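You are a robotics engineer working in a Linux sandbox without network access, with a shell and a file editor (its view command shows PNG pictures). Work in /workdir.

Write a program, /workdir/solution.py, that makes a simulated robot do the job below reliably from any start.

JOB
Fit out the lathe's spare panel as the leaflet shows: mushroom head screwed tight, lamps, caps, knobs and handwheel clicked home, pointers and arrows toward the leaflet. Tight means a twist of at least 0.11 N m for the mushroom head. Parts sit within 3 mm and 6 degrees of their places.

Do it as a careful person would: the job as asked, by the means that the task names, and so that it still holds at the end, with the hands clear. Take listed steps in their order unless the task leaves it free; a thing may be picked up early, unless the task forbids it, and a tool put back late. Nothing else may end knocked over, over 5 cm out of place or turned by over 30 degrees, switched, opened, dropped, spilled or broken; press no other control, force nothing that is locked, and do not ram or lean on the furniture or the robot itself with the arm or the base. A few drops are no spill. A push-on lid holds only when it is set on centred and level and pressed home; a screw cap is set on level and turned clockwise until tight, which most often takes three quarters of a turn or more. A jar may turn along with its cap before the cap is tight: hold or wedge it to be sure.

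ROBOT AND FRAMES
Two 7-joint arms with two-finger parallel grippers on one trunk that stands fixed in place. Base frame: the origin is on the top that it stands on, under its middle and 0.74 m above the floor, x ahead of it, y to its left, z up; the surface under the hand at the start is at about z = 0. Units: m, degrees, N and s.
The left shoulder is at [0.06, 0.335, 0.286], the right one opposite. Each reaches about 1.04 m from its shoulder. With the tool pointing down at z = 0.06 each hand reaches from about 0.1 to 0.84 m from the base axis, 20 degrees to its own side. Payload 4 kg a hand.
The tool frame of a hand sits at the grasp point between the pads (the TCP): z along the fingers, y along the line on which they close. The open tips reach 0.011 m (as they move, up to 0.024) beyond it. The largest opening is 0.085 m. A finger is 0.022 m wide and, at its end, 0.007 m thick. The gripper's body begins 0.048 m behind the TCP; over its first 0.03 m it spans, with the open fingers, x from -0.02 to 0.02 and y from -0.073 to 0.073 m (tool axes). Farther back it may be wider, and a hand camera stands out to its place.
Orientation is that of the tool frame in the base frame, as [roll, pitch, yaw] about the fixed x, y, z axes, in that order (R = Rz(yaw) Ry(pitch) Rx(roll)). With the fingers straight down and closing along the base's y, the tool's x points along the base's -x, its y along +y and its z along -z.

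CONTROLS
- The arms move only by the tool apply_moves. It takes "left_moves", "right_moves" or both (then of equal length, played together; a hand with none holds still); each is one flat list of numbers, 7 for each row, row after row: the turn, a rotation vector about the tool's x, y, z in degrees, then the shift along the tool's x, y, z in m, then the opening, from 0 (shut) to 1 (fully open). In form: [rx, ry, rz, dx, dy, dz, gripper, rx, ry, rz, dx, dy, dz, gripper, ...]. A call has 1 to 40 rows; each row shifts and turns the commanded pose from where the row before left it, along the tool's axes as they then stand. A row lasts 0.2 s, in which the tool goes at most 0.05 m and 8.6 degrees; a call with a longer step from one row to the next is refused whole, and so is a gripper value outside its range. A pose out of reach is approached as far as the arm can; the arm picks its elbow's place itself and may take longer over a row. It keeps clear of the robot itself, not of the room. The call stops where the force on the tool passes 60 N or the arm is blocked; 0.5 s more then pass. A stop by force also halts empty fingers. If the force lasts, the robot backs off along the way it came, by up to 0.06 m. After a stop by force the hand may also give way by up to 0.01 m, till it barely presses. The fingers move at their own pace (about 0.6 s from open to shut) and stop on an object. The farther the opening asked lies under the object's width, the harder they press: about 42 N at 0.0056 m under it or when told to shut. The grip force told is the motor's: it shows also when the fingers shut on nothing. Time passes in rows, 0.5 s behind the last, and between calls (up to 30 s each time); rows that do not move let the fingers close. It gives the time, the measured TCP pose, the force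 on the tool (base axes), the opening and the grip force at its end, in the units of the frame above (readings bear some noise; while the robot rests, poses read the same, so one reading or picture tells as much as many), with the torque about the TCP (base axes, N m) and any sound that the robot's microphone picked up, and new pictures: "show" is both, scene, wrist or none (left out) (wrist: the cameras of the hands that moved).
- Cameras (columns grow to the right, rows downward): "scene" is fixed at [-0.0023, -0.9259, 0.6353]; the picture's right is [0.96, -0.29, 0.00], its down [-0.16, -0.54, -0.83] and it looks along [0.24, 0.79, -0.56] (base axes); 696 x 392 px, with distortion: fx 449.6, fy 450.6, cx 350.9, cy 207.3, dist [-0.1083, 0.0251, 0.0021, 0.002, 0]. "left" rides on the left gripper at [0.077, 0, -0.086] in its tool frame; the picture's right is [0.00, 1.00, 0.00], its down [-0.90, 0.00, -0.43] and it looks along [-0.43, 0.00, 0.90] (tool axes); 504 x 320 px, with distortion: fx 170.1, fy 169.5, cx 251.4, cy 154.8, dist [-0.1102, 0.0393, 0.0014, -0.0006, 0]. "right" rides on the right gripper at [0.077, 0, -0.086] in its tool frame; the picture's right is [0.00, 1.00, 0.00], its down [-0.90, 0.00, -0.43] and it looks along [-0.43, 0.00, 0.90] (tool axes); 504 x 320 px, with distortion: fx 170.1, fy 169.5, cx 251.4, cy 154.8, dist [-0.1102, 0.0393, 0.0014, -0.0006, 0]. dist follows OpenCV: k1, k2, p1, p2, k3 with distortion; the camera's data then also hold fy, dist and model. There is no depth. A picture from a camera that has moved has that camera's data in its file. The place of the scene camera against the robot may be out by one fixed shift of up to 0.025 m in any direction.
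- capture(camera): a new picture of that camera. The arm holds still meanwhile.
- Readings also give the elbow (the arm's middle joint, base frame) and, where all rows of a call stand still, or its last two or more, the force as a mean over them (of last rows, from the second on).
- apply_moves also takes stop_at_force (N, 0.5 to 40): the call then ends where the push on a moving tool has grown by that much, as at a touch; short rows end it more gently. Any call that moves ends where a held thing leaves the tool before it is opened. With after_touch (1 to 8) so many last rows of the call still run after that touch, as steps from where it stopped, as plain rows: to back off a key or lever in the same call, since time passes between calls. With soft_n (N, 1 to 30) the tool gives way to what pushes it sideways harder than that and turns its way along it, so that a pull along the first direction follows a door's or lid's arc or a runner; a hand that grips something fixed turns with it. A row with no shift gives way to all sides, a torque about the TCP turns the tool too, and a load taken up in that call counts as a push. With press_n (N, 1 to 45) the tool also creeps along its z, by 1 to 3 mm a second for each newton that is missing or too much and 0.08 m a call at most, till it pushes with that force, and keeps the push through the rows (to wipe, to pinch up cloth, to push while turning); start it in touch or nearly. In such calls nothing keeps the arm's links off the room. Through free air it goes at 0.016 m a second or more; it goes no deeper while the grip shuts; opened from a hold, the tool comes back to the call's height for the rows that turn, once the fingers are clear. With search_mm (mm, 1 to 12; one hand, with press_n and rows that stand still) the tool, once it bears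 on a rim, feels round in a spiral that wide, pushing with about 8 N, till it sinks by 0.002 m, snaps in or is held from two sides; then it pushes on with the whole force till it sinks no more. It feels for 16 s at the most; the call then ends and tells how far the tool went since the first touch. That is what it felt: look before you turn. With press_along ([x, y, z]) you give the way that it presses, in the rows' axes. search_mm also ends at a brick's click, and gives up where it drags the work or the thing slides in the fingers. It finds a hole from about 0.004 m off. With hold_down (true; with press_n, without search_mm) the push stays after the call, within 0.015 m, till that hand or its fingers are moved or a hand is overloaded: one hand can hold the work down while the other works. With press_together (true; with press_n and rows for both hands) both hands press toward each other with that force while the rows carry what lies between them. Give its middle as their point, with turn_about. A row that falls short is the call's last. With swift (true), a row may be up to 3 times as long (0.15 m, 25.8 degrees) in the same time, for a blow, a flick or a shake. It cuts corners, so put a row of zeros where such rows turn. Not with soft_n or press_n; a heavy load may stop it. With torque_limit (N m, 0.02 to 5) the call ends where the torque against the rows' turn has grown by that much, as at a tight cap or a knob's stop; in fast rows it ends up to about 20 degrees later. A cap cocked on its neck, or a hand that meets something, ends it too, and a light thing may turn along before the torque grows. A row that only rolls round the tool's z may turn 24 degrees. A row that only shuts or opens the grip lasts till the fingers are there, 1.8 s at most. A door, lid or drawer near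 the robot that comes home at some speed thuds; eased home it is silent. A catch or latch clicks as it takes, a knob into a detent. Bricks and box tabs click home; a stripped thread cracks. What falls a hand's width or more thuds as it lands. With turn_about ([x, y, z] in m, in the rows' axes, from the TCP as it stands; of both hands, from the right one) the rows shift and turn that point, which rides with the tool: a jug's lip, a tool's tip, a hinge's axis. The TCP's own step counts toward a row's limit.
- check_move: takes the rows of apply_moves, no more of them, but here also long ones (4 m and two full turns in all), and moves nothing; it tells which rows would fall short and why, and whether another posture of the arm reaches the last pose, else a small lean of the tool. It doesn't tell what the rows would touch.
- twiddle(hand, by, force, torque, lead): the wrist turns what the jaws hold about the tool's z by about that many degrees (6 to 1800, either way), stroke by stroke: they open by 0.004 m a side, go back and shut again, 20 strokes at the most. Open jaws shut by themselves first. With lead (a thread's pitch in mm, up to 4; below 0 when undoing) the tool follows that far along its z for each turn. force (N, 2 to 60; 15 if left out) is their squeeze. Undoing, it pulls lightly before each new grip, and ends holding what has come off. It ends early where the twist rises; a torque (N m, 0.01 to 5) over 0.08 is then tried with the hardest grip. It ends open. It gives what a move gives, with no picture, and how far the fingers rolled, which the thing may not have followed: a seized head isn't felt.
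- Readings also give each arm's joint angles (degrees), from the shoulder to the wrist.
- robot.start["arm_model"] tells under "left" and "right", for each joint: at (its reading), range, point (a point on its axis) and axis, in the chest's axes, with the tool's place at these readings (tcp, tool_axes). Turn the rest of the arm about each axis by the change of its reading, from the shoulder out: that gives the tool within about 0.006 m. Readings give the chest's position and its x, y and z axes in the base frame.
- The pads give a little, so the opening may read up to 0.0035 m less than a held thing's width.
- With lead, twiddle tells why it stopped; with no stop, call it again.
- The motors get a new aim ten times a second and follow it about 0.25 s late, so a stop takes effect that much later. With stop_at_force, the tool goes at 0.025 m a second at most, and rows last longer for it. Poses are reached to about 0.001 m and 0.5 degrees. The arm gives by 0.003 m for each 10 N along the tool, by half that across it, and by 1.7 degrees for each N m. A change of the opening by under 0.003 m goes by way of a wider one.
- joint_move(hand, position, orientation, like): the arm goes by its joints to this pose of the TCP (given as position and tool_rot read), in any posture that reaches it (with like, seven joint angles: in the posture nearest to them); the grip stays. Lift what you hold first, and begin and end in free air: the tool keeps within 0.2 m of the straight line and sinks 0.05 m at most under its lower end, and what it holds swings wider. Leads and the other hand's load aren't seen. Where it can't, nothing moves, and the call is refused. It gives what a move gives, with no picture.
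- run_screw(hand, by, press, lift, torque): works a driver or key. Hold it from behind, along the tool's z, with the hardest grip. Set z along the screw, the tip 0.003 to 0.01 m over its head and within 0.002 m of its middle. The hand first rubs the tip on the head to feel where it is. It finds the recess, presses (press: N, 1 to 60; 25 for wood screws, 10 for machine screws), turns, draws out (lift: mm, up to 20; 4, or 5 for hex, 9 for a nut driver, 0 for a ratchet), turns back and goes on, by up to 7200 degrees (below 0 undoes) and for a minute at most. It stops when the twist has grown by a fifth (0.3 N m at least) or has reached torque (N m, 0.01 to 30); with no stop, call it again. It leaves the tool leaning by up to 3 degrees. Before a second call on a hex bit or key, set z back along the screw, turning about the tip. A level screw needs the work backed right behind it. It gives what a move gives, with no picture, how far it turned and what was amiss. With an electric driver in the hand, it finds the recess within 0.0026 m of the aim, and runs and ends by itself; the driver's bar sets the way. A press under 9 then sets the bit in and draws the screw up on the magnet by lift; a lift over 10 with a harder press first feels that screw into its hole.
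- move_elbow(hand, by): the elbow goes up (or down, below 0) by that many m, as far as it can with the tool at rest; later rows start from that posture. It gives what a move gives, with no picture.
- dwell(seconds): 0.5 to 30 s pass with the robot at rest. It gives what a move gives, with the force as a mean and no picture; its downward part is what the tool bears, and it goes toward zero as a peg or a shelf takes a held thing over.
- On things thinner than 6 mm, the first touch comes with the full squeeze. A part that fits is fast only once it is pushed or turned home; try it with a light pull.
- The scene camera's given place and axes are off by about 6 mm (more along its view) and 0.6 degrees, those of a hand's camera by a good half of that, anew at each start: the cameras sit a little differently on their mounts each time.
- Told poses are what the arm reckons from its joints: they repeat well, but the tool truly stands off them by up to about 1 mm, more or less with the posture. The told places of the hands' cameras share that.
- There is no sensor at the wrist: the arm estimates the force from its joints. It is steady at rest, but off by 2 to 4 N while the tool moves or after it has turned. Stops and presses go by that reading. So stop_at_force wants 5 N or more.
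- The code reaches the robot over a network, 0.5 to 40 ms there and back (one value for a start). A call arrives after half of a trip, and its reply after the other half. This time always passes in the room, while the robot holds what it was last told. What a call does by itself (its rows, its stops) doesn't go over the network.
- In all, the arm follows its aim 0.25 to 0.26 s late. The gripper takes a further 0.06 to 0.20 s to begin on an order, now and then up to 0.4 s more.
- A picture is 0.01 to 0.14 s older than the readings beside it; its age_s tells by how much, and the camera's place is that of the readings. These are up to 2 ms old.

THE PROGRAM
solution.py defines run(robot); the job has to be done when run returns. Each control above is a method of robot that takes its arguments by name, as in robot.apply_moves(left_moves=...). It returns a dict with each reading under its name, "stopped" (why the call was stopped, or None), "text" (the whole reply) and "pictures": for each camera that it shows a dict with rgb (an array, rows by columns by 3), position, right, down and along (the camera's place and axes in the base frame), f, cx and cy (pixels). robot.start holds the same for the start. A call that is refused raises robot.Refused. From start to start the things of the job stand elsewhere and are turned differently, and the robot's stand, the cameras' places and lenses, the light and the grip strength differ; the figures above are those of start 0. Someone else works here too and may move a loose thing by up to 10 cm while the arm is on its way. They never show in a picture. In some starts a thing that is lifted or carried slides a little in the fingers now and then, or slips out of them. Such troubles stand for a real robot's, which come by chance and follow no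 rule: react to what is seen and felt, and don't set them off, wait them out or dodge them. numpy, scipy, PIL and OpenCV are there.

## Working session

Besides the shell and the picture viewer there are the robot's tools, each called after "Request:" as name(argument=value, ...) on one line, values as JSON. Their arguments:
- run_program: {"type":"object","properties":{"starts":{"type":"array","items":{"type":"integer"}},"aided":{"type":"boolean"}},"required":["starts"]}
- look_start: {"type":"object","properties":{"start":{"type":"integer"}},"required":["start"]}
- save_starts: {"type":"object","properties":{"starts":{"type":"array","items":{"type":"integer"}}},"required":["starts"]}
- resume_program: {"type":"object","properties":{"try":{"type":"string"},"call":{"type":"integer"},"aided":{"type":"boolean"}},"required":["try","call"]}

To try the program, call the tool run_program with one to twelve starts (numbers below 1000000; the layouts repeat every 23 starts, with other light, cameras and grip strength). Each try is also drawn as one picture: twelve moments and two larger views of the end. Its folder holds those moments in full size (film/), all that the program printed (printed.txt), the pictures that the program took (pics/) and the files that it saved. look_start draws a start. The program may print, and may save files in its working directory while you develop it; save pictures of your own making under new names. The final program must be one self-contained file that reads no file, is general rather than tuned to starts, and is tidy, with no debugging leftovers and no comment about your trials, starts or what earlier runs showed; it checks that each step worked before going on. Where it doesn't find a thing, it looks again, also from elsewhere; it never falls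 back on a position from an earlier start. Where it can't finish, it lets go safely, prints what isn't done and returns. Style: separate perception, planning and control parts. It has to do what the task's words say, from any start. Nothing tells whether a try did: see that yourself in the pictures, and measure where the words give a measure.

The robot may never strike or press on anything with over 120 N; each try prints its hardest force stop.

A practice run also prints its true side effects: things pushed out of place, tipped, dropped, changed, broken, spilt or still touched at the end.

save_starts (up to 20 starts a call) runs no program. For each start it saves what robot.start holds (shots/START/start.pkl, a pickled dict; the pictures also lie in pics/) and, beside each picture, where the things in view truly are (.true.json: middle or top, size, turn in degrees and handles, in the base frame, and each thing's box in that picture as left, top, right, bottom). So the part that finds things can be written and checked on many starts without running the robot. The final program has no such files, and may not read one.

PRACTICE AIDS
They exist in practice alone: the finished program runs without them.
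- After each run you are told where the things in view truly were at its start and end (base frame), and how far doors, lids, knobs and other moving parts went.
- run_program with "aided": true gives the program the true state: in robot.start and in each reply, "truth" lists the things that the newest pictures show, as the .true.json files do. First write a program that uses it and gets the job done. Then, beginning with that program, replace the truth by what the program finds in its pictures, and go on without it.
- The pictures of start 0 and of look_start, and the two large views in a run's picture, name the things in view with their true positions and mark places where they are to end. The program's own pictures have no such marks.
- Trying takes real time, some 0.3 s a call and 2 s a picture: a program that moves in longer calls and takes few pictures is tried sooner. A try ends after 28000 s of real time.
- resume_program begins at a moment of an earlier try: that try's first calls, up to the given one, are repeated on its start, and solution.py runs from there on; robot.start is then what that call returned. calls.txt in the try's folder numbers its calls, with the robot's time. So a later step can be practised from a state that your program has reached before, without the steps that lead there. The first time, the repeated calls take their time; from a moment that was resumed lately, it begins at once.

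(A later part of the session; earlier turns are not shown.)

```bash
cd /workdir && ls && wc -l src/*.py && cat src/p*.py > solution.py && python -c "import solution" && ls runs | tail -30
```

```text
dev
pics
runs
shots
solution.py
src
src_013
src_018
start0
tools_truth.py
v
   311 src/p0_head.py
   223 src/p1_models.py
   239 src/p2_view.py
    90 src/p3_find.py
   216 src/p3x_chart.py
    52 src/p3y_parts.py
    97 src/p3z_bench.py
   137 src/p4a_arm.py
   353 src/p4b_plan.py
   187 src/p5_control.py
   416 src/p6_job.py
  2321 total
017_start119
017_start120
017_start121
017_start122
018_start115
018_start200
018_start201
018_start202
018_start203
018_start204
019_start116
020_start100
020_start103
020_start107
020_start108
020_start120
020_start122
021_start116
022_start101
022_start102
022_start104
022_start105
022_start106
022_start109
022_start110
022_start111
022_start113
022_start114
022_start119
022_start121
```

```bash
cd /workdir && cat src/p0*.py src/p1*.py src/p2*.py
```

```text
"""Fits out the lathe's spare control panel in the order of the leaflet.

The file has five parts: geometry and models, perception, planning, control and the job itself.
Poses are 4 x 4 matrices in metres; the drawings of the things are given in millimetres.
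"""
import copy
import itertools
from contextlib import contextmanager, suppress
from dataclasses import dataclass, field, replace
from functools import cached_property, lru_cache

import cv2
import numpy as np
from scipy.ndimage import maximum_filter
from scipy.spatial import ConvexHull
from scipy.spatial.transform import Rotation

MM = 1e-3
HANDS = ("left", "right")
UP = np.array([0.0, 0.0, 1.0])
DOWN = np.diag([1.0, -1.0, -1.0, 1.0])


# ======================================================================================
# Geometry
# ======================================================================================

def frame(position=(0, 0, 0), rotation=None):
    pose = np.eye(4)
    pose[:3, 3] = position
    if rotation is not None:
        pose[:3, :3] = rotation
    return pose


def shift(x=0.0, y=0.0, z=0.0):
    return frame((x, y, z))


def spin(vector):
    """The rotation matrix of a rotation vector in radians."""
    return cv2.Rodrigues(np.asarray(vector, float))[0]


def turn(axis, degrees):
    return frame(rotation=spin(np.eye(3)["xyz".index(axis)] * np.radians(degrees)))


def rotation_vector(rotation):
    return Rotation.from_matrix(rotation).as_rotvec()


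def angle_between(a, b):
    """The angle in degrees between the orientations of two poses."""
    cosine = (np.sum(a[:3, :3] * b[:3, :3]) - 1) / 2
    return np.degrees(np.arccos(np.clip(cosine, -1, 1)))


def distance(a, b):
    return np.linalg.norm(a[:3, 3] - b[:3, 3])


def inverse(pose):
    return frame(-pose[:3, 3] @ pose[:3, :3], pose[:3, :3].T)


def carry(pose, points):
    return np.asarray(points) @ pose[:3, :3].T + pose[:3, 3]


def raised(pose, height):
    return shift(z=height) @ pose


def heading(pose):
    return np.degrees(np.arctan2(pose[1, 0], pose[0, 0]))


def lean(pose):
    """How far a pose's z axis is from straight up, in degrees."""
    return np.degrees(np.arccos(np.clip(pose[2, 2], -1, 1)))


def wrap(degrees):
    return (degrees + 180.0) % 360.0 - 180.0


def unit(vectors):
    vectors = np.asarray(vectors, float)
    return vectors / np.maximum(np.linalg.norm(vectors, axis=-1, keepdims=True), 1e-12)


def ramp(values, zero, one):
    """Rises, or falls, from 0 at `zero` to 1 at `one`."""
    return np.clip((values - zero) / (one - zero), 0.0, 1.0)


def circle(radius, x=0.0, y=0.0, sides=32):
    angles = np.arange(sides) * 2 * np.pi / sides
    return np.c_[x + radius * np.cos(angles), y + radius * np.sin(angles)]


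def rectangle(width, depth, x=0.0, y=0.0):
    return np.array([[-1, -1], [1, -1], [1, 1], [-1, 1]]) * [width / 2, depth / 2] + [x, y]


def at_height(outline, z):
    return np.c_[outline, np.full(len(outline), float(z))]


def prism(outline, bottom, top):
    return np.vstack([at_height(outline, bottom), at_height(outline, top)])


def turned(*profile, x=0.0, y=0.0):
    """The corner points of a convex turned body with a profile of (radius, height) pairs."""
    return np.vstack([at_height(circle(radius, x, y), z) for radius, z in profile])


def grid(xs, ys, z=0.0):
    return np.stack(np.broadcast_arrays(xs[:, None], ys[None, :], z), -1)


def along(start, end, spacing):
    """Evenly spread points on a segment, and the length that each stands for."""
    length = np.linalg.norm(end - start)
    count = max(1, int(np.ceil(length / spacing)))
    return start + np.outer((np.arange(count) + 0.5) / count, end - start), length / count


@dataclass
class Mark:
    """An anticlockwise outline on a level face; `tint` is the colour inside less that outside."""
    outline: np.ndarray
    z: float
    tint: tuple = (0, 0, 0)
    facing: int = 1
    weight: float = 1.0

    def depths(self, points):
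        """How far inside the outline the points lie; below zero outside."""
        return np.array([cv2.pointPolygonTest(np.float32(self.outline), point, True) for point in points.tolist()])


@dataclass
class Print:
    """Sample points on a part, and how much of a tint each should show when that side faces the camera."""
    points: np.ndarray
    pattern: np.ndarray
    tint: tuple
    facing: int              # 1 for the top, -1 for the underside, 0 for the flank of a part that lies on its side

    @classmethod
    def of(cls, marks):
        corners = np.vstack([mark.outline for mark in marks])
        spots = grid(*(np.arange(low - 3, high + 3.1, 0.8) for low, high in zip(corners.min(0), corners.max(0))))
        spots = spots.reshape(-1, 3)[:, :2]
        depths = np.max([mark.depths(spots) for mark in marks], axis=0)
        near = depths > -4
        return cls(at_height(spots[near], marks[0].z) * MM, ramp(depths[near], -1, 1), unit(marks[0].tint), marks[0].facing)

    def faces(self, pose, eye):
        if not self.facing:
            return abs(pose[2, 2]) < 0.2
        return self.facing * pose[:3, 2] @ unit(eye - carry(pose, self.points[0])) > 0.3


class Shape:
    """Convex solids and flat marks, broken up into the edge points that a camera can find."""

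    def __init__(self, solids, marks=(), tint=(0, 0, 0), spacing=2.0, outlined=None, flanks=()):
        self.solids = [np.asarray(solid, float) * MM for solid in solids]
        self.corners = np.vstack(self.solids)
        self.tint = unit(tint)
        self.marks, self.flanks = marks, flanks
        hulls = [ConvexHull(solid) for solid in self.solids]
        self.planes = [faces_of(solid) for solid in self.solids]
        rows = []
        for owner, hull in enumerate(hulls[:outlined]):
            for start, end, face, other in self._creases(hull):
                points, length = along(start, end, spacing * MM)
                rows += [(p, unit(end - start), face, other, length, owner, np.zeros(3)) for p in points]
        for mark in marks:
            outline = at_height(mark.outline, mark.z) * MM
            for start, end in zip(outline, np.roll(outline, -1, axis=0)):
                points, length = along(start, end, spacing * MM)
                tangent = unit(end - start)
                rows += [(p, tangent, UP * mark.facing, np.cross(tangent, UP), length * mark.weight, -1,
                          unit(mark.tint)) for p in points]
        (self.points, self.tangents, self.face, self.other,
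         self.lengths, self.owner, self.tints) = map(np.array, zip(*rows))

    @cached_property
    def prints(self):
        faces = ([mark for mark in self.marks if mark.facing == facing and any(mark.tint)] for facing in (1, -1))
        return [*self.flanks, *(Print.of(marks) for marks in faces if marks)]

    @staticmethod
    def _creases(hull):
        normals = hull.equations[:, :3]
        for index, neighbours in enumerate(hull.neighbors):
            for corner, other in enumerate(neighbours):
                if other > index and normals[index] @ normals[other] < 0.99999:
                    start, end = hull.points[np.delete(hull.simplices[index], corner)]
                    yield start, end, normals[index], normals[other]

    def hides(self, points, eye, owner=None, margin=-0.1 * MM):
        """Which points the solids, grown by `margin`, hide from the eye; all in the shape's frame."""
        hidden = np.zeros(len(points), bool)
        for index, planes in enumerate(self.planes):
            blocked = ray_hits(planes, points, eye, margin)
            hidden |= blocked if owner is None else blocked & (owner != index)
        return hidden

    def edges(self, eye):
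        """The edges in sight of the eye: points, tangents, outward directions, lengths and tints."""
        sight = unit(eye - self.points)
        first, second = np.sum(self.face * sight, 1), np.sum(self.other * sight, 1)
        is_mark = self.owner < 0
        rim = ~is_mark & (first * second < 0)
        crease = ~is_mark & (np.minimum(first, second) > 0.2) & (np.sum(self.face * self.other, 1) < 0.6)
        keep = np.flatnonzero(rim | crease | (is_mark & (first > 0.25)))
        keep = keep[~self.hides(self.points[keep], eye, self.owner[keep])]
        outward = np.where(is_mark[:, None], self.other,
                           np.abs(second)[:, None] * self.face + np.abs(first)[:, None] * self.other)
        tints = np.where(rim[:, None], self.tint, self.tints)
        lengths = self.lengths * np.where(crease, 0.4, 1.0)
        return self.points[keep], self.tangents[keep], unit(outward[keep]), lengths[keep], tints[keep]


def faces_of(corners):
    """The planes that bound the convex hull of some points."""
    return np.unique(ConvexHull(corners).equations.round(6), axis=0)


def ray_hits(planes, points, eye, margin):
    """Which of the segments from the points to the eye pass through a convex solid."""
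    near = points @ planes[:, :3].T + planes[:, 3] - margin
    far = planes[:, :3] @ eye + planes[:, 3] - margin
    with np.errstate(divide="ignore", invalid="ignore"):
        crossing = near / (near - far)
    enters = np.where(near > 0, np.where(far < 0, crossing, 2.0), 0.0).max(1)
    leaves = np.where((near <= 0) & (far > 0), crossing, 1.0).min(1)
    return enters < leaves


class Solid:
    """An obstacle: a box that is widened by `radius` about its upright and padded all round by `pad`."""

    def __init__(self, pose, half, radius=0.0, pad=0.0):
        self.back, self.half, self.radius, self.pad = inverse(pose), np.asarray(half, float), radius, pad
        extent = np.abs(pose[:3, :3]) @ (self.half + [radius, radius, 0]) + pad
        self.low, self.high = pose[:3, 3] - extent, pose[:3, 3] + extent

    def gaps(self, points):
        """The distances of points from the surface, below zero inside."""
        x, y, z = np.moveaxis(np.abs(carry(self.back, points)) - self.half, -1, 0)
        across = np.hypot(np.maximum(x, 0), np.maximum(y, 0)) + np.minimum(np.maximum(x, y), 0) - self.radius
        return np.hypot(np.maximum(across, 0), np.maximum(z, 0)) + np.minimum(np.maximum(across, z), 0) - self.pad

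    @cached_property
    def corners(self):
        """Points whose hull takes in the solid."""
        rounding = circle(self.radius + self.pad, sides=16)
        outline = np.unique((rectangle(*2 * self.half[:2])[:, None] + rounding).reshape(-1, 2), axis=0)
        return carry(inverse(self.back), prism(outline, -self.half[2] - self.pad, self.half[2] + self.pad))

    @cached_property
    def planes(self):
        return faces_of(self.corners)


def block(pose, low, high, pad=0.0):
    return Solid(pose @ frame(np.add(low, high) / 2), np.subtract(high, low) / 2, pad=pad)


def drum(pose, radius, height):
    return Solid(pose @ shift(z=height / 2), (0, 0, height / 2), radius)


def capsule(start, end, radius):
    half = np.subtract(end, start) / 2
    rotation = spin(unit(np.cross(UP, half)) * np.arccos(np.clip(unit(half)[2], -1, 1)))
    return Solid(frame(start + half, rotation), (0, 0, np.linalg.norm(half)), pad=radius)


def gaps(points, solids):
    return np.min([solid.gaps(points) for solid in solids], axis=0)


def clearance(centres, radii, solids, most=0.02):
    """The least gap between some spheres and the solids, counted up to `most`."""
    low, high = centres - (radii + most)[:, None], centres + (radii + most)[:, None]
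    lowest, highest = low.min(0), high.max(0)
    for solid in solids:
        if np.all(lowest < solid.high) and np.all(highest > solid.low):
            near = np.all((low < solid.high) & (high > solid.low), axis=1)
            most = np.min(solid.gaps(centres[near]) - radii[near], initial=most)
    return most


def screened(points, eye, solids, margin=0.0):
    """Which points the solids, grown by `margin`, hide from the eye."""
    hidden = np.zeros(len(points), bool)
    low, high = np.minimum(points, eye) - margin, np.maximum(points, eye) + margin
    for solid in solids:
        near = np.flatnonzero(~hidden & np.all((low < solid.high) & (high > solid.low), axis=1))
        if len(near):
            hidden[near] = ray_hits(solid.planes, points[near], eye, margin)
    return hidden


# ======================================================================================
# Models of the parts, the panel, the leaflet and the hand
# ======================================================================================

RED, GREEN, BLUE, YELLOW = (1, -0.5, -0.5), (-0.7, 1, -0.3), (-0.6, -0.4, 1), (0.6, 0.4, -1)
LIGHT, DARK, STEEL = (1, 1, 1), (-1, -1, -1), (-1.5, 0, 1.5)

PANEL_SIZE = (296, 168, 45)
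PANEL_TOP = PANEL_SIZE[2] * MM
STOP, MODE, FEED, WHEEL = (-108, 34), (-32, 36), (36, 36), (105, -20)
START, HOLD, JOG, RESET = (-112, -45), (-56, -45), (-4, -45), (42, -45)
BADGE = (107, 66)


def post(place, *profile):
    return turned(*profile, x=place[0], y=place[1])


def panel_shapes():
    """The prints of the bare panel, and the same with its box: origin in the middle of its top, x to the right, y toward the leaflet."""
    marks = [Mark(rectangle(69, 15, *BADGE), 0, (1, 0.9, -0.2)),
             Mark(rectangle(28.6, 28.6, *RESET), 0, (1, 0.9, -0.2)),
             Mark(rectangle(28.6, 28.6, *JOG), 0, (-0.2, 0.1, 1)),
             Mark(circle(20.4, *START), 0, (-0.1, 1, 0)),
             Mark(circle(20.4, *HOLD), 0, (1, 0, -0.2)),
             Mark(circle(14, *MODE), 0, DARK),
             Mark(circle(14, *FEED), 0, LIGHT)]
    marks += [Mark(np.array([[0, 18], [4.5, 29], [-4.5, 29]]) + place, 0, LIGHT) for place in (MODE, FEED)]
    posts = [post(STOP, (10, 0), (10, 12)), post(STOP, (5, 0), (5, 24)),
             post(WHEEL, (8, 0), (8, 12)), post(WHEEL, (4, 0), (4, 22))]
    posts += [post(place, (10, 0), (10, 11)) for place in (START, HOLD)]
    posts += [post(place, (9, 0), (9, 4), (4, 18)) for place in (MODE, FEED)]
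    posts += [prism(rectangle(8, 8, *place), 0, 11) for place in (JOG, RESET)]
    box = prism(rectangle(*PANEL_SIZE[:2]), -PANEL_SIZE[2], -0.2)
    return Shape(posts, marks, outlined=0), Shape([box], marks, DARK, spacing=4.0)


PANEL, PANEL_FROM_AFAR = panel_shapes()


@dataclass(frozen=True)
class Hold:
    """A place where the fingers can take a part, in the part's frame and in millimetres."""
    width: float
    bottom: float            # the lowest that the finger tips may come
    top: float               # the top of the band that the pads bear on
    headings: tuple = tuple(range(0, 360, 10))
    squares: bool = False    # whether the pads turn the part square to them
    cost: float = 0.0


@dataclass(frozen=True, eq=False)
class Kind:
    """A sort of part: origin in the middle of its underside, pointer or arrow along y."""
    name: str
    colour: str
    shape: Shape
    holds: tuple             # the one round its body comes last
    tumbles: tuple = ()      # the turns from upright after which it lies still
    directed: bool = False
    square: bool = False
    flutes: int = 0          # the grooves round its rim, one of them on its x axis
< truncated lines 375-460 >
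...frozen=True, eq=False)
class Seat:
    """Where a part goes on the panel; heights are those of its underside, in millimetres."""
    label: str
    kind: Kind
    place: tuple
    entry: float             # where it first meets its post or socket
    home: float
    fixing: str
    covers: "Seat" = None    # the seat that must be filled first, since this part closes it off

    def pose(self, panel, height=None):
        return panel @ frame(np.r_[self.place, self.home if height is None else height] * MM)


def leaflet_steps():
    collar = Seat("stop collar", STOP_COLLAR, STOP, 25, 0, "lay")
    ring = Seat("scale ring", SCALE_RING, WHEEL, 23, 0, "lay")
    start_lamp = Seat("START lamp", LAMP, START, 11, 3, "click")
    hold_lamp = Seat("HOLD lamp", LAMP, HOLD, 11, 3, "click")
    return [collar, ring,
            Seat("mushroom head", MUSHROOM, STOP, 25, 14.2, "screw", collar),
            start_lamp, hold_lamp,
            Seat("START cap", GREEN_CAP, START, 25, 2, "click", start_lamp),
            Seat("HOLD cap", RED_CAP, HOLD, 25, 2, "click", hold_lamp),
            Seat("JOG key cap", JOG_CAP, JOG, 11, 3, "click"),
            Seat("RESET key cap", RESET_CAP, RESET, 11, 3, "click"),
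            Seat("MODE knob", MODE_KNOB, MODE, 18, 4, "click"),
            Seat("FEED knob", FEED_KNOB, FEED, 18, 4, "click"),
            Seat("handwheel", HANDWHEEL, WHEEL, 23, 12, "click", ring)]


SEATS = leaflet_steps()
THREAD_PITCH, THREAD_LENGTH = 1.5, 4.6
TIGHT = 0.11                 # N m

LEAFLET_FACE = shift(y=-0.099) @ turn("x", 60)
LEAFLET_SHEET = (420, 306)
LEAFLET_PICTURES = [rectangle(123, 67, 100, 50), np.array([[-159, 50], [-60, 16], [-46, 66], [-142, 92]]),
                    np.array([[-195, 228], [-118, 203], [-106, 238], [-180, 258]])]
LEAFLET = Shape([prism(rectangle(420, 300, 0, 156), -3, -0.5)], [Mark(p, 0, DARK) for p in LEAFLET_PICTURES],
                spacing=4.0, outlined=0)

MAX_OPENING = 0.085
PAD_HALF_WIDTH = 11
CAMERA_IN_TOOL = frame((0.0768, 0.0, -0.086)) @ turn("z", 90) @ turn("x", -25.47)


def tip_reach(opening):
    """How far the finger tips reach beyond the grasp point; they swing forward as they close."""
    return np.sqrt(0.0572 ** 2 - (0.0372 - (MAX_OPENING - opening) / 2) ** 2) - 0.0327


@lru_cache(maxsize=None)
def hand_solids(opening_mm):
    """The hand in its tool frame: both fingers with their links, the palm, then what lies behind."""
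    gap, tip = opening_mm / 2, tip_reach(opening_mm * MM) / MM
    swing = np.radians((85 - opening_mm) * 0.54 - 6)
    knuckle = (31 + 34 * np.cos(swing), -86 + 32 * np.sin(swing))
    sections = [(11, [(gap, tip), (gap + 7, tip), (gap + 9, tip - 38), (gap, tip - 38)]),
                (14, [(gap, tip - 38), (gap + 10, tip - 37), (gap + 31, tip - 46), (gap + 31, tip - 54), (gap, tip - 54)]),
                (20, [(gap + 1, tip - 48), (gap + 31, tip - 50), (knuckle[0] + 9, knuckle[1] - 3), (36, -96), (7, -82)])]
    fingers = [np.array([(x, side * y, z) for x in (-half, half) for y, z in outline])
               for half, outline in sections for side in (-1, 1)]
    palm = np.vstack([at_height(rectangle(42, 40), -48), turned((38, -80), (43, -105), (39, -140))])
    camera = np.array([(x, y, z) for x, z in ((58, -92), (80, -80), (96, -110), (72, -122)) for y in (-23, 23)])
    return fingers + [palm, camera, prism(rectangle(28, 50, -45), -130, -78),
                      prism(rectangle(50, 96, 60), -198, -124), turned((44, -140), (46, -330))]


@lru_cache(maxsize=None)
def hand_planes(opening_mm):
    """The faces of those solids of the hand that its own camera has in sight."""
    return [faces_of(solid * MM) for solid in hand_solids(opening_mm)[:7]]


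# ======================================================================================
# Perception
# ======================================================================================

@dataclass
class Mount:
    """Where a hand's camera sits in its tool frame."""
    pose: np.ndarray = field(default_factory=CAMERA_IN_TOOL.copy)
    panel: np.ndarray = None    # the panel's pose as this hand reckons it, once the mount is measured


class View:
    """A picture of a hand's camera, with the pose and opening of the hand that took it."""

    def __init__(self, picture, tool, opening, mount):
        self.rgb = np.asarray(picture["rgb"], np.float32)
        self.focal = np.array([picture["f"], picture.get("fy", picture["f"])], float)
        self.centre = np.array([picture["cx"], picture["cy"]]) - 0.5
        self.distortion = np.asarray(picture.get("dist", np.zeros(5)), float)
        self.tool, self.opening, self.mount = tool, opening, mount

    @property
    def pose(self):
        return self.tool @ self.mount.pose

    @property
    def eye(self):
        return self.pose[:3, 3]

    def moved(self, tool, mount=None):
        """The same picture as if taken from another pose of the hand, or with another mount."""
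        other = copy.copy(self)
        other.tool, other.mount = tool, mount or self.mount
        return other

    def pixels(self, points):
        """The pixels of points given in the camera's frame."""
        flat = points[..., :2] / np.maximum(points[..., 2:], 1e-3)
        x, y = flat[..., 0], flat[..., 1]
        k1, k2, p1, p2, k3 = self.distortion
        r2 = np.minimum(x * x + y * y, 4.5)
        scale = 1 + r2 * (k1 + r2 * (k2 + r2 * k3))
        bent = np.stack([x * scale + 2 * p1 * x * y + p2 * (r2 + 2 * x * x),
                         y * scale + 2 * p2 * x * y + p1 * (r2 + 2 * y * y)], -1)
        return np.clip(bent * self.focal + self.centre, -3000, 3000)

    def project(self, points):
        return self.pixels(carry(inverse(self.pose), points))

    def depth(self, points):
        return (np.asarray(points) - self.eye) @ self.pose[:3, 2]

    @cached_property
    def open_sky(self):
        """1 where the picture is clear of its border and of the hand."""
        mask = np.zeros(self.rgb.shape[:2], np.uint8)
        mask[2:-2, 2:-2] = 1
        for solid in hand_solids(round(self.opening / MM))[:7]:
            points = carry(inverse(CAMERA_IN_TOOL), solid * MM)
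            rays = points / np.maximum(points[:, 2:], 0.01)
            hull = rays[ConvexHull(rays[:, :2]).vertices]
            border = np.vstack([np.linspace(a, b, 12) for a, b in zip(hull, np.roll(hull, -1, axis=0))])
            cv2.fillPoly(mask, [self.pixels(border).round().astype(np.int32)], 0)
        return cv2.erode(mask, np.ones((7, 7), np.uint8))

    @cached_property
    def well_inside(self):
        return cv2.erode(self.open_sky, np.ones((31, 31), np.uint8))

    @cached_property
    def slopes(self):
        smooth = cv2.GaussianBlur(self.rgb, (0, 0), 0.7)
        return [cv2.Sobel(smooth, cv2.CV_32F, dx, 1 - dx, ksize=3, scale=1 / 8) for dx in (1, 0)]

    def sees(self, points):
        """Which points are inside the picture and not behind the hand."""
        pixels = self.project(points)
        seen = np.all((pixels > 3) & (pixels < np.array(self.rgb.shape[1::-1]) - 4), axis=1) & (self.depth(points) > 0.02)
        doubtful = np.flatnonzero(seen & (sample(self.open_sky, pixels) == 0))
        if len(doubtful):
            local = carry(inverse(self.tool), points[doubtful])
            for planes in hand_planes(round(self.opening / MM)):
                seen[doubtful] &= ~ray_hits(planes, local, self.mount.pose[:3, 3], 1.2 * MM)
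        return seen

    def covers(self, points, screens):
        """Which points lie well inside the picture, steeply enough below the camera and not behind a screen."""
        covered = ((sample(self.well_inside, self.project(points)) > 0) & (self.depth(points) > 0.03)
                   & (unit(self.eye - points)[:, 2] > 0.63))
        covered[covered] = ~screened(points[covered], self.eye, screens)
        return covered


def sample(image, pixels, method=cv2.INTER_LINEAR):
    flat = np.asarray(pixels, np.float32).reshape(-1, 2)
    width = min(max(len(flat), 1), 1024)
    padded = np.vstack([flat, np.zeros((-len(flat) % width if len(flat) else 1, 2), np.float32)])
    values = cv2.remap(image, padded.reshape(-1, width, 2), None, method)
    return values.reshape(len(padded), -1)[:len(flat)].reshape(np.shape(pixels)[:-1] + image.shape[2:])


def edge_strength(slopes, tints):
    """How strongly colour slopes speak for edges; where a tint is known, they must lean its way."""
    along_tint = np.where(np.any(tints != 0, -1), np.sum(slopes * tints, -1), np.inf)
    return np.clip(3 * along_tint, 0.0, np.linalg.norm(slopes, axis=-1))


class Edges:
    """The edges of a shape that one view should show, and where it does show them."""

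    def __init__(self, view, shape, pose, hidden=None):
        self.view = view
        points, tangents, outward, lengths, tints = shape.edges(carry(inverse(pose), view.eye))
        world = carry(pose, points)
        keep = view.sees(world)
        if hidden is not None:
            keep &= ~hidden(world, view.eye)
        self.points, self.tints = points[keep], tints[keep]
        self.pixels = view.project(world[keep])
        step = 0.1 * MM
        run = view.project(carry(pose, self.points + step * tangents[keep])) - self.pixels
        out = view.project(carry(pose, self.points + step * outward[keep])) - self.pixels
        normals = unit(run[:, ::-1] * [1, -1])
        self.normals = normals * np.sign(np.sum(normals * out, 1))[:, None]
        self.lengths = np.linalg.norm(run, axis=1) / step * lengths[keep]
        self.found, self.weights = self.pixels, np.zeros(len(self.points))

    def search(self, reach):
        """Looks for the edges up to `reach` pixels to either side."""
        step = 0.25
        offsets = np.arange(-reach - 0.75, reach + 0.76, step)
        spots = self.pixels[:, None] + offsets[None, :, None] * self.normals[:, None]
        aside = 0.6 * self.normals[:, None, ::-1] * [1, -1]
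        profile = sum(sample(self.view.rgb, spots + side * aside, cv2.INTER_CUBIC) for side in (-1, 1)) / 2
        strength = edge_strength((profile[:, :-6] - profile[:, 6:]) / (6 * step), self.tints[:, None])
        offsets = offsets[3:-3]
        rows = np.arange(len(strength))
        middle = strength[:, 1:-1]
        peaks = middle * (middle >= strength[:, :-2]) * (middle > strength[:, 2:])
        best = np.argmax(np.sqrt(peaks) * np.exp(-0.5 * (offsets[1:-1] / reach) ** 2), axis=1)
        before, peak, after = (strength[rows, best + k] for k in range(3))
        fine = (after - before) / (2 * np.maximum(2 * peak - before - after, 1e-6))
        self.found = self.pixels + (offsets[best + 1] + step * np.clip(fine, -0.5, 0.5))[:, None] * self.normals
        self.weights = self.lengths * credit(peaks[rows, best])
        return self

    def misses(self, in_camera):
        """The distances in pixels from the edges found, for a pose of the shape in the camera's frame."""
        return np.sum((self.view.pixels(carry(in_camera, self.points)) - self.found) * self.normals, 1)


def credit(strength):
    """0 for a slope within the picture's grain, toward 1 for a plain edge."""
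    return strength ** 2 / (strength ** 2 + 7.0 ** 2)


def robust_fit(misses, weights, spreads, start, tolerance):
    """The parameters, expected within `spreads` of zero, that bring most `misses` to zero."""
    values = np.array(start, float)
    for _ in range(4):
        base = misses(values)
        slopes = np.stack([(misses(values + step) - base) / 0.01 for step in 0.01 * np.diag(spreads)], 1)
        scaled = np.zeros(len(values))
        for _ in range(4):
            trust = weights / (1 + ((base + slopes @ scaled) / tolerance) ** 2) ** 2 / 0.5 ** 2
            normal = slopes.T @ (trust[:, None] * slopes) + np.eye(len(values))
            scaled = -np.linalg.solve(normal, slopes.T @ (trust * base) + values / spreads)
        values = values + scaled * spreads
        if np.abs(slopes @ scaled).max(initial=0) < 0.1:
            break
    return values


def nudge(values):
    """A small pose change: three shifts, then a rotation vector."""
    return frame(values[:3], spin(values[3:6]))


def slide(pose, values):
    """A pose shifted along the base axes and turned about its own upright."""
    return frame(pose[:3, 3] + values[:3], spin(UP * values[3]) @ pose[:3, :3])


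def share_met(edges, misses):
    weights = np.concatenate([e.weights for e in edges])
    return np.sum(weights * np.exp(-0.5 * (misses / 0.7) ** 2)) / max(sum(e.lengths.sum() for e in edges), 1.0)


def fit_pose(views, shape, place, spreads, reaches, hidden=None):
    """Fits `place(parameters)` to the edges; gives the pose, the share of edges met and their length."""
    values = np.zeros(len(spreads))
    for reach in reaches:
        edges = [Edges(view, shape, place(values), hidden).search(reach) for view in views]
        cameras = [inverse(view.pose) for view in views]

        def misses(trial):
            pose = place(trial)
            return np.concatenate([e.misses(camera @ pose) for e, camera in zip(edges, cameras)])

        weights = np.concatenate([e.weights for e in edges])
        values = robust_fit(misses, weights, np.asarray(spreads), values, 0.6 * reach)
    return place(values), share_met(edges, misses(values)), sum(e.lengths.sum() for e in edges)


def fit_mount(views, panel, hidden):
    """Fits the mount of the camera that took the views together with the panel; also gives the share of edges met."""
    spreads = np.r_[[10 * MM] * 2, 0.7 * MM, 0.05, [4 * MM] * 2, 7 * MM, [np.radians(0.4)] * 3,
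                    [0.3 * MM] * 3 * len(views)]
    values = np.zeros(len(spreads))
    mount = Mount()
    views = [view.moved(view.tool, mount) for view in views]
    tools = [inverse(view.tool) for view in views]

    def panel_in(trial, index):
        return shift(*trial[10 + 3 * index:13 + 3 * index]) @ slide(panel, trial)

    def misses(trial):
        camera = inverse(CAMERA_IN_TOOL @ nudge(trial[4:10]))
        return np.concatenate([e.misses(camera @ tools[i] @ panel_in(trial, i)) for i, e in enumerate(edges)])

    for reach in (16, 12, 10, 8, 6, 4, 3, 2, 1.5):
        edges = [Edges(view, PANEL, panel_in(values, i), hidden).search(reach) for i, view in enumerate(views)]
        weights = np.concatenate([e.weights for e in edges])
        values = robust_fit(misses, weights, spreads, values, 0.6 * reach)
        mount.pose, mount.panel = CAMERA_IN_TOOL @ nudge(values[4:10]), slide(panel, values)
    return mount, share_met(edges, misses(values))


def calibrate(views, panel, hidden):
    """The camera's mount with the panel's pose, from several first guesses if need be; None if nothing fits."""
    best, most = None, 0.55
    for x, y in itertools.product((0, -0.012, 0.012), repeat=2):
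        mount, share = fit_mount(views, shift(x, y) @ panel, hidden)
        if share > most:
            best, most = mount, share
        if most > 0.75:
            break
    return best
```

```bash
cd /workdir && sed -n 55,150p src/p1*.py
```

```text
    """A sort of part: origin in the middle of its underside, pointer or arrow along y."""
    name: str
    colour: str
    shape: Shape
    holds: tuple             # the one round its body comes last
    tumbles: tuple = ()      # the turns from upright after which it lies still
    directed: bool = False
    square: bool = False
    flutes: int = 0          # the grooves round its rim, one of them on its x axis

    @cached_property
    def radius(self):
        return self.shape.corners[:, 0].max()

    @cached_property
    def height(self):
        return self.shape.corners[:, 2].max()

    @property
    def squat(self):
        """Whether its foot is so wide that the part falls back on it from a fair lean."""
        return self.shape.corners[self.shape.corners[:, 2] < MM, 0].max() > self.height / 2

    def centre(self, pose):
        return carry(pose, UP * self.height / 2)

    def rested(self, pose, level):
        """The pose let down, or lifted, till the part touches a level surface."""
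        return raised(pose, level - carry(pose, self.shape.corners)[:, 2].min())


def lying(degrees, rolls=(0,)):
    return tuple(turn("y", degrees) @ turn("z", roll) for roll in rolls)


def bore(outline):
    return Mark(outline, 0, DARK, facing=-1)


def button_cap(colour, tint):
    shape = Shape([turned((14.8, 0), (14.8, 27.4), (13.4, 28.6))], [bore(circle(11.2))], tint)
    return Kind(f"{colour} button cap", colour, shape, (Hold(30, 10, 28),), lying(90) + lying(180))


def key_cap(name, colour, tint, marks):
    body = np.vstack([at_height(rectangle(22, 22), 0), at_height(rectangle(21.4, 21.4), 15)])
    hold = Hold(22, 3, 14, (0, 90, 180, 270), squares=True)
    shape = Shape([body], marks + [bore(rectangle(9, 9))], tint, spacing=1.5)
    return Kind(name, colour, shape, (hold,), lying(90, hold.headings) + lying(180), directed=True, square=True)


def knob(name, tint, line_tint):
    ridge = np.array([[-6, -15.2], [6, -15.2], [6, 4], [2, 16], [-2, 16], [-6, 4]])
    line = Mark(rectangle(2.9, 17, 0, 6.4), 25.7, line_tint, weight=2.0)
    shape = Shape([turned((17, 0), (17, 13)), prism(ridge, 5, 25.7)], [line, bore(circle(5))], tint)
    holds = (Hold(12, 14, 26, (90, 270), squares=True), Hold(34, 2.5, 12, cost=3.0))
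    return Kind(name, "grey", shape, holds, lying(90, range(0, 360, 60)) + lying(131, (0, 180)) + lying(180), directed=True)


STOP_COLLAR = Kind("stop collar", "yellow",
                   Shape([turned((27.8, 0), (27.8, 9.7))], [Mark(circle(11.7), 9.7, weight=2.0)], YELLOW),
                   (Hold(56, 2, 9),), lying(90))
SCALE_RING = Kind("scale ring", "grey",
                  Shape([turned((28.5, 0), (28.5, 10))], [Mark(circle(9), 10, weight=2.0)]),
                  (Hold(58, 2, 9),), lying(90))
MUSHROOM = Kind("mushroom head", "red",
                Shape([turned((9, 10), (20, 12.8), (20, 22.5), (14, 26.6), (6, 27.9)), turned((9, 0), (9, 15))], tint=RED),
                (Hold(40, 10, 22),), lying(49) + lying(90) + lying(180))
LAMP = Kind("pilot lamp", "white",
            Shape([turned((6, 7.6), (6, 18.3), (4.3, 22)), turned((3, 0), (3, 12))], [Mark(circle(4.3), 22, LIGHT)],
                  flanks=[Print(np.outer(np.arange(1, 15, 0.5), UP) * MM, ramp(np.arange(1, 15, 0.5), 8.6, 6.6), STEEL, 0)]),
            (Hold(12, 10.5, 19),), lying(90))
GREEN_CAP, RED_CAP = button_cap("green", GREEN), button_cap("red", RED)
JOG_CAP = key_cap("jog key cap", "blue", BLUE, [Mark(
    np.array([[-2.4, -7.5], [2.4, -7.5], [2.4, -0.5], [6.8, -0.5], [0, 8.5], [-6.8, -0.5], [-2.4, -0.5]]),
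    15, (1, 0.8, 0.3), weight=2.0)])
RESET_CAP = key_cap("reset key cap", "yellow", YELLOW, [
    Mark(np.array([[-6.5, -7], [6.5, -7], [0, 2.5]]), 15, (-1, -1, 0), weight=2.0),
    Mark(rectangle(15, 3, 0, 5.4), 15, (-1, -1, 0), weight=2.0)])
MODE_KNOB, FEED_KNOB = knob("mode knob", DARK, LIGHT), knob("feed knob", (0, 0, 0), DARK)
WHEEL_FLATS = tuple(np.arange(11.25, 360, 22.5))
HANDWHEEL = Kind("handwheel", "grey",
                 Shape([turned((23.5, 0), (23.5, 15), (22.5, 16)), turned((4.1, 5), (4.1, 29), x=15.8)],
                       [Mark(circle(3.9, 15.8), 29, LIGHT, weight=3.0)], DARK),
                 (Hold(47.5, 4, 16, WHEEL_FLATS), Hold(48, 4, 16, cost=2.5)),
                 lying(90, range(0, 360, 45)) + lying(160, (180,)), directed=True, flutes=24)
RACK = Kind("lamp rack", "grey",
            Shape([prism(rectangle(70, 28), 0, 16), prism(rectangle(114, 22), 0, 3)],
                  [Mark(circle(3.2, x), 16, DARK, weight=2.0) for x in (-20, 20)], spacing=3.0),
            (), directed=True, square=True)
KINDS = (STOP_COLLAR, SCALE_RING, MUSHROOM, LAMP, GREEN_CAP, RED_CAP, JOG_CAP, RESET_CAP, MODE_KNOB, FEED_KNOB,
         HANDWHEEL, RACK)


@dataclass(frozen=True, eq=False)
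class Seat:
```

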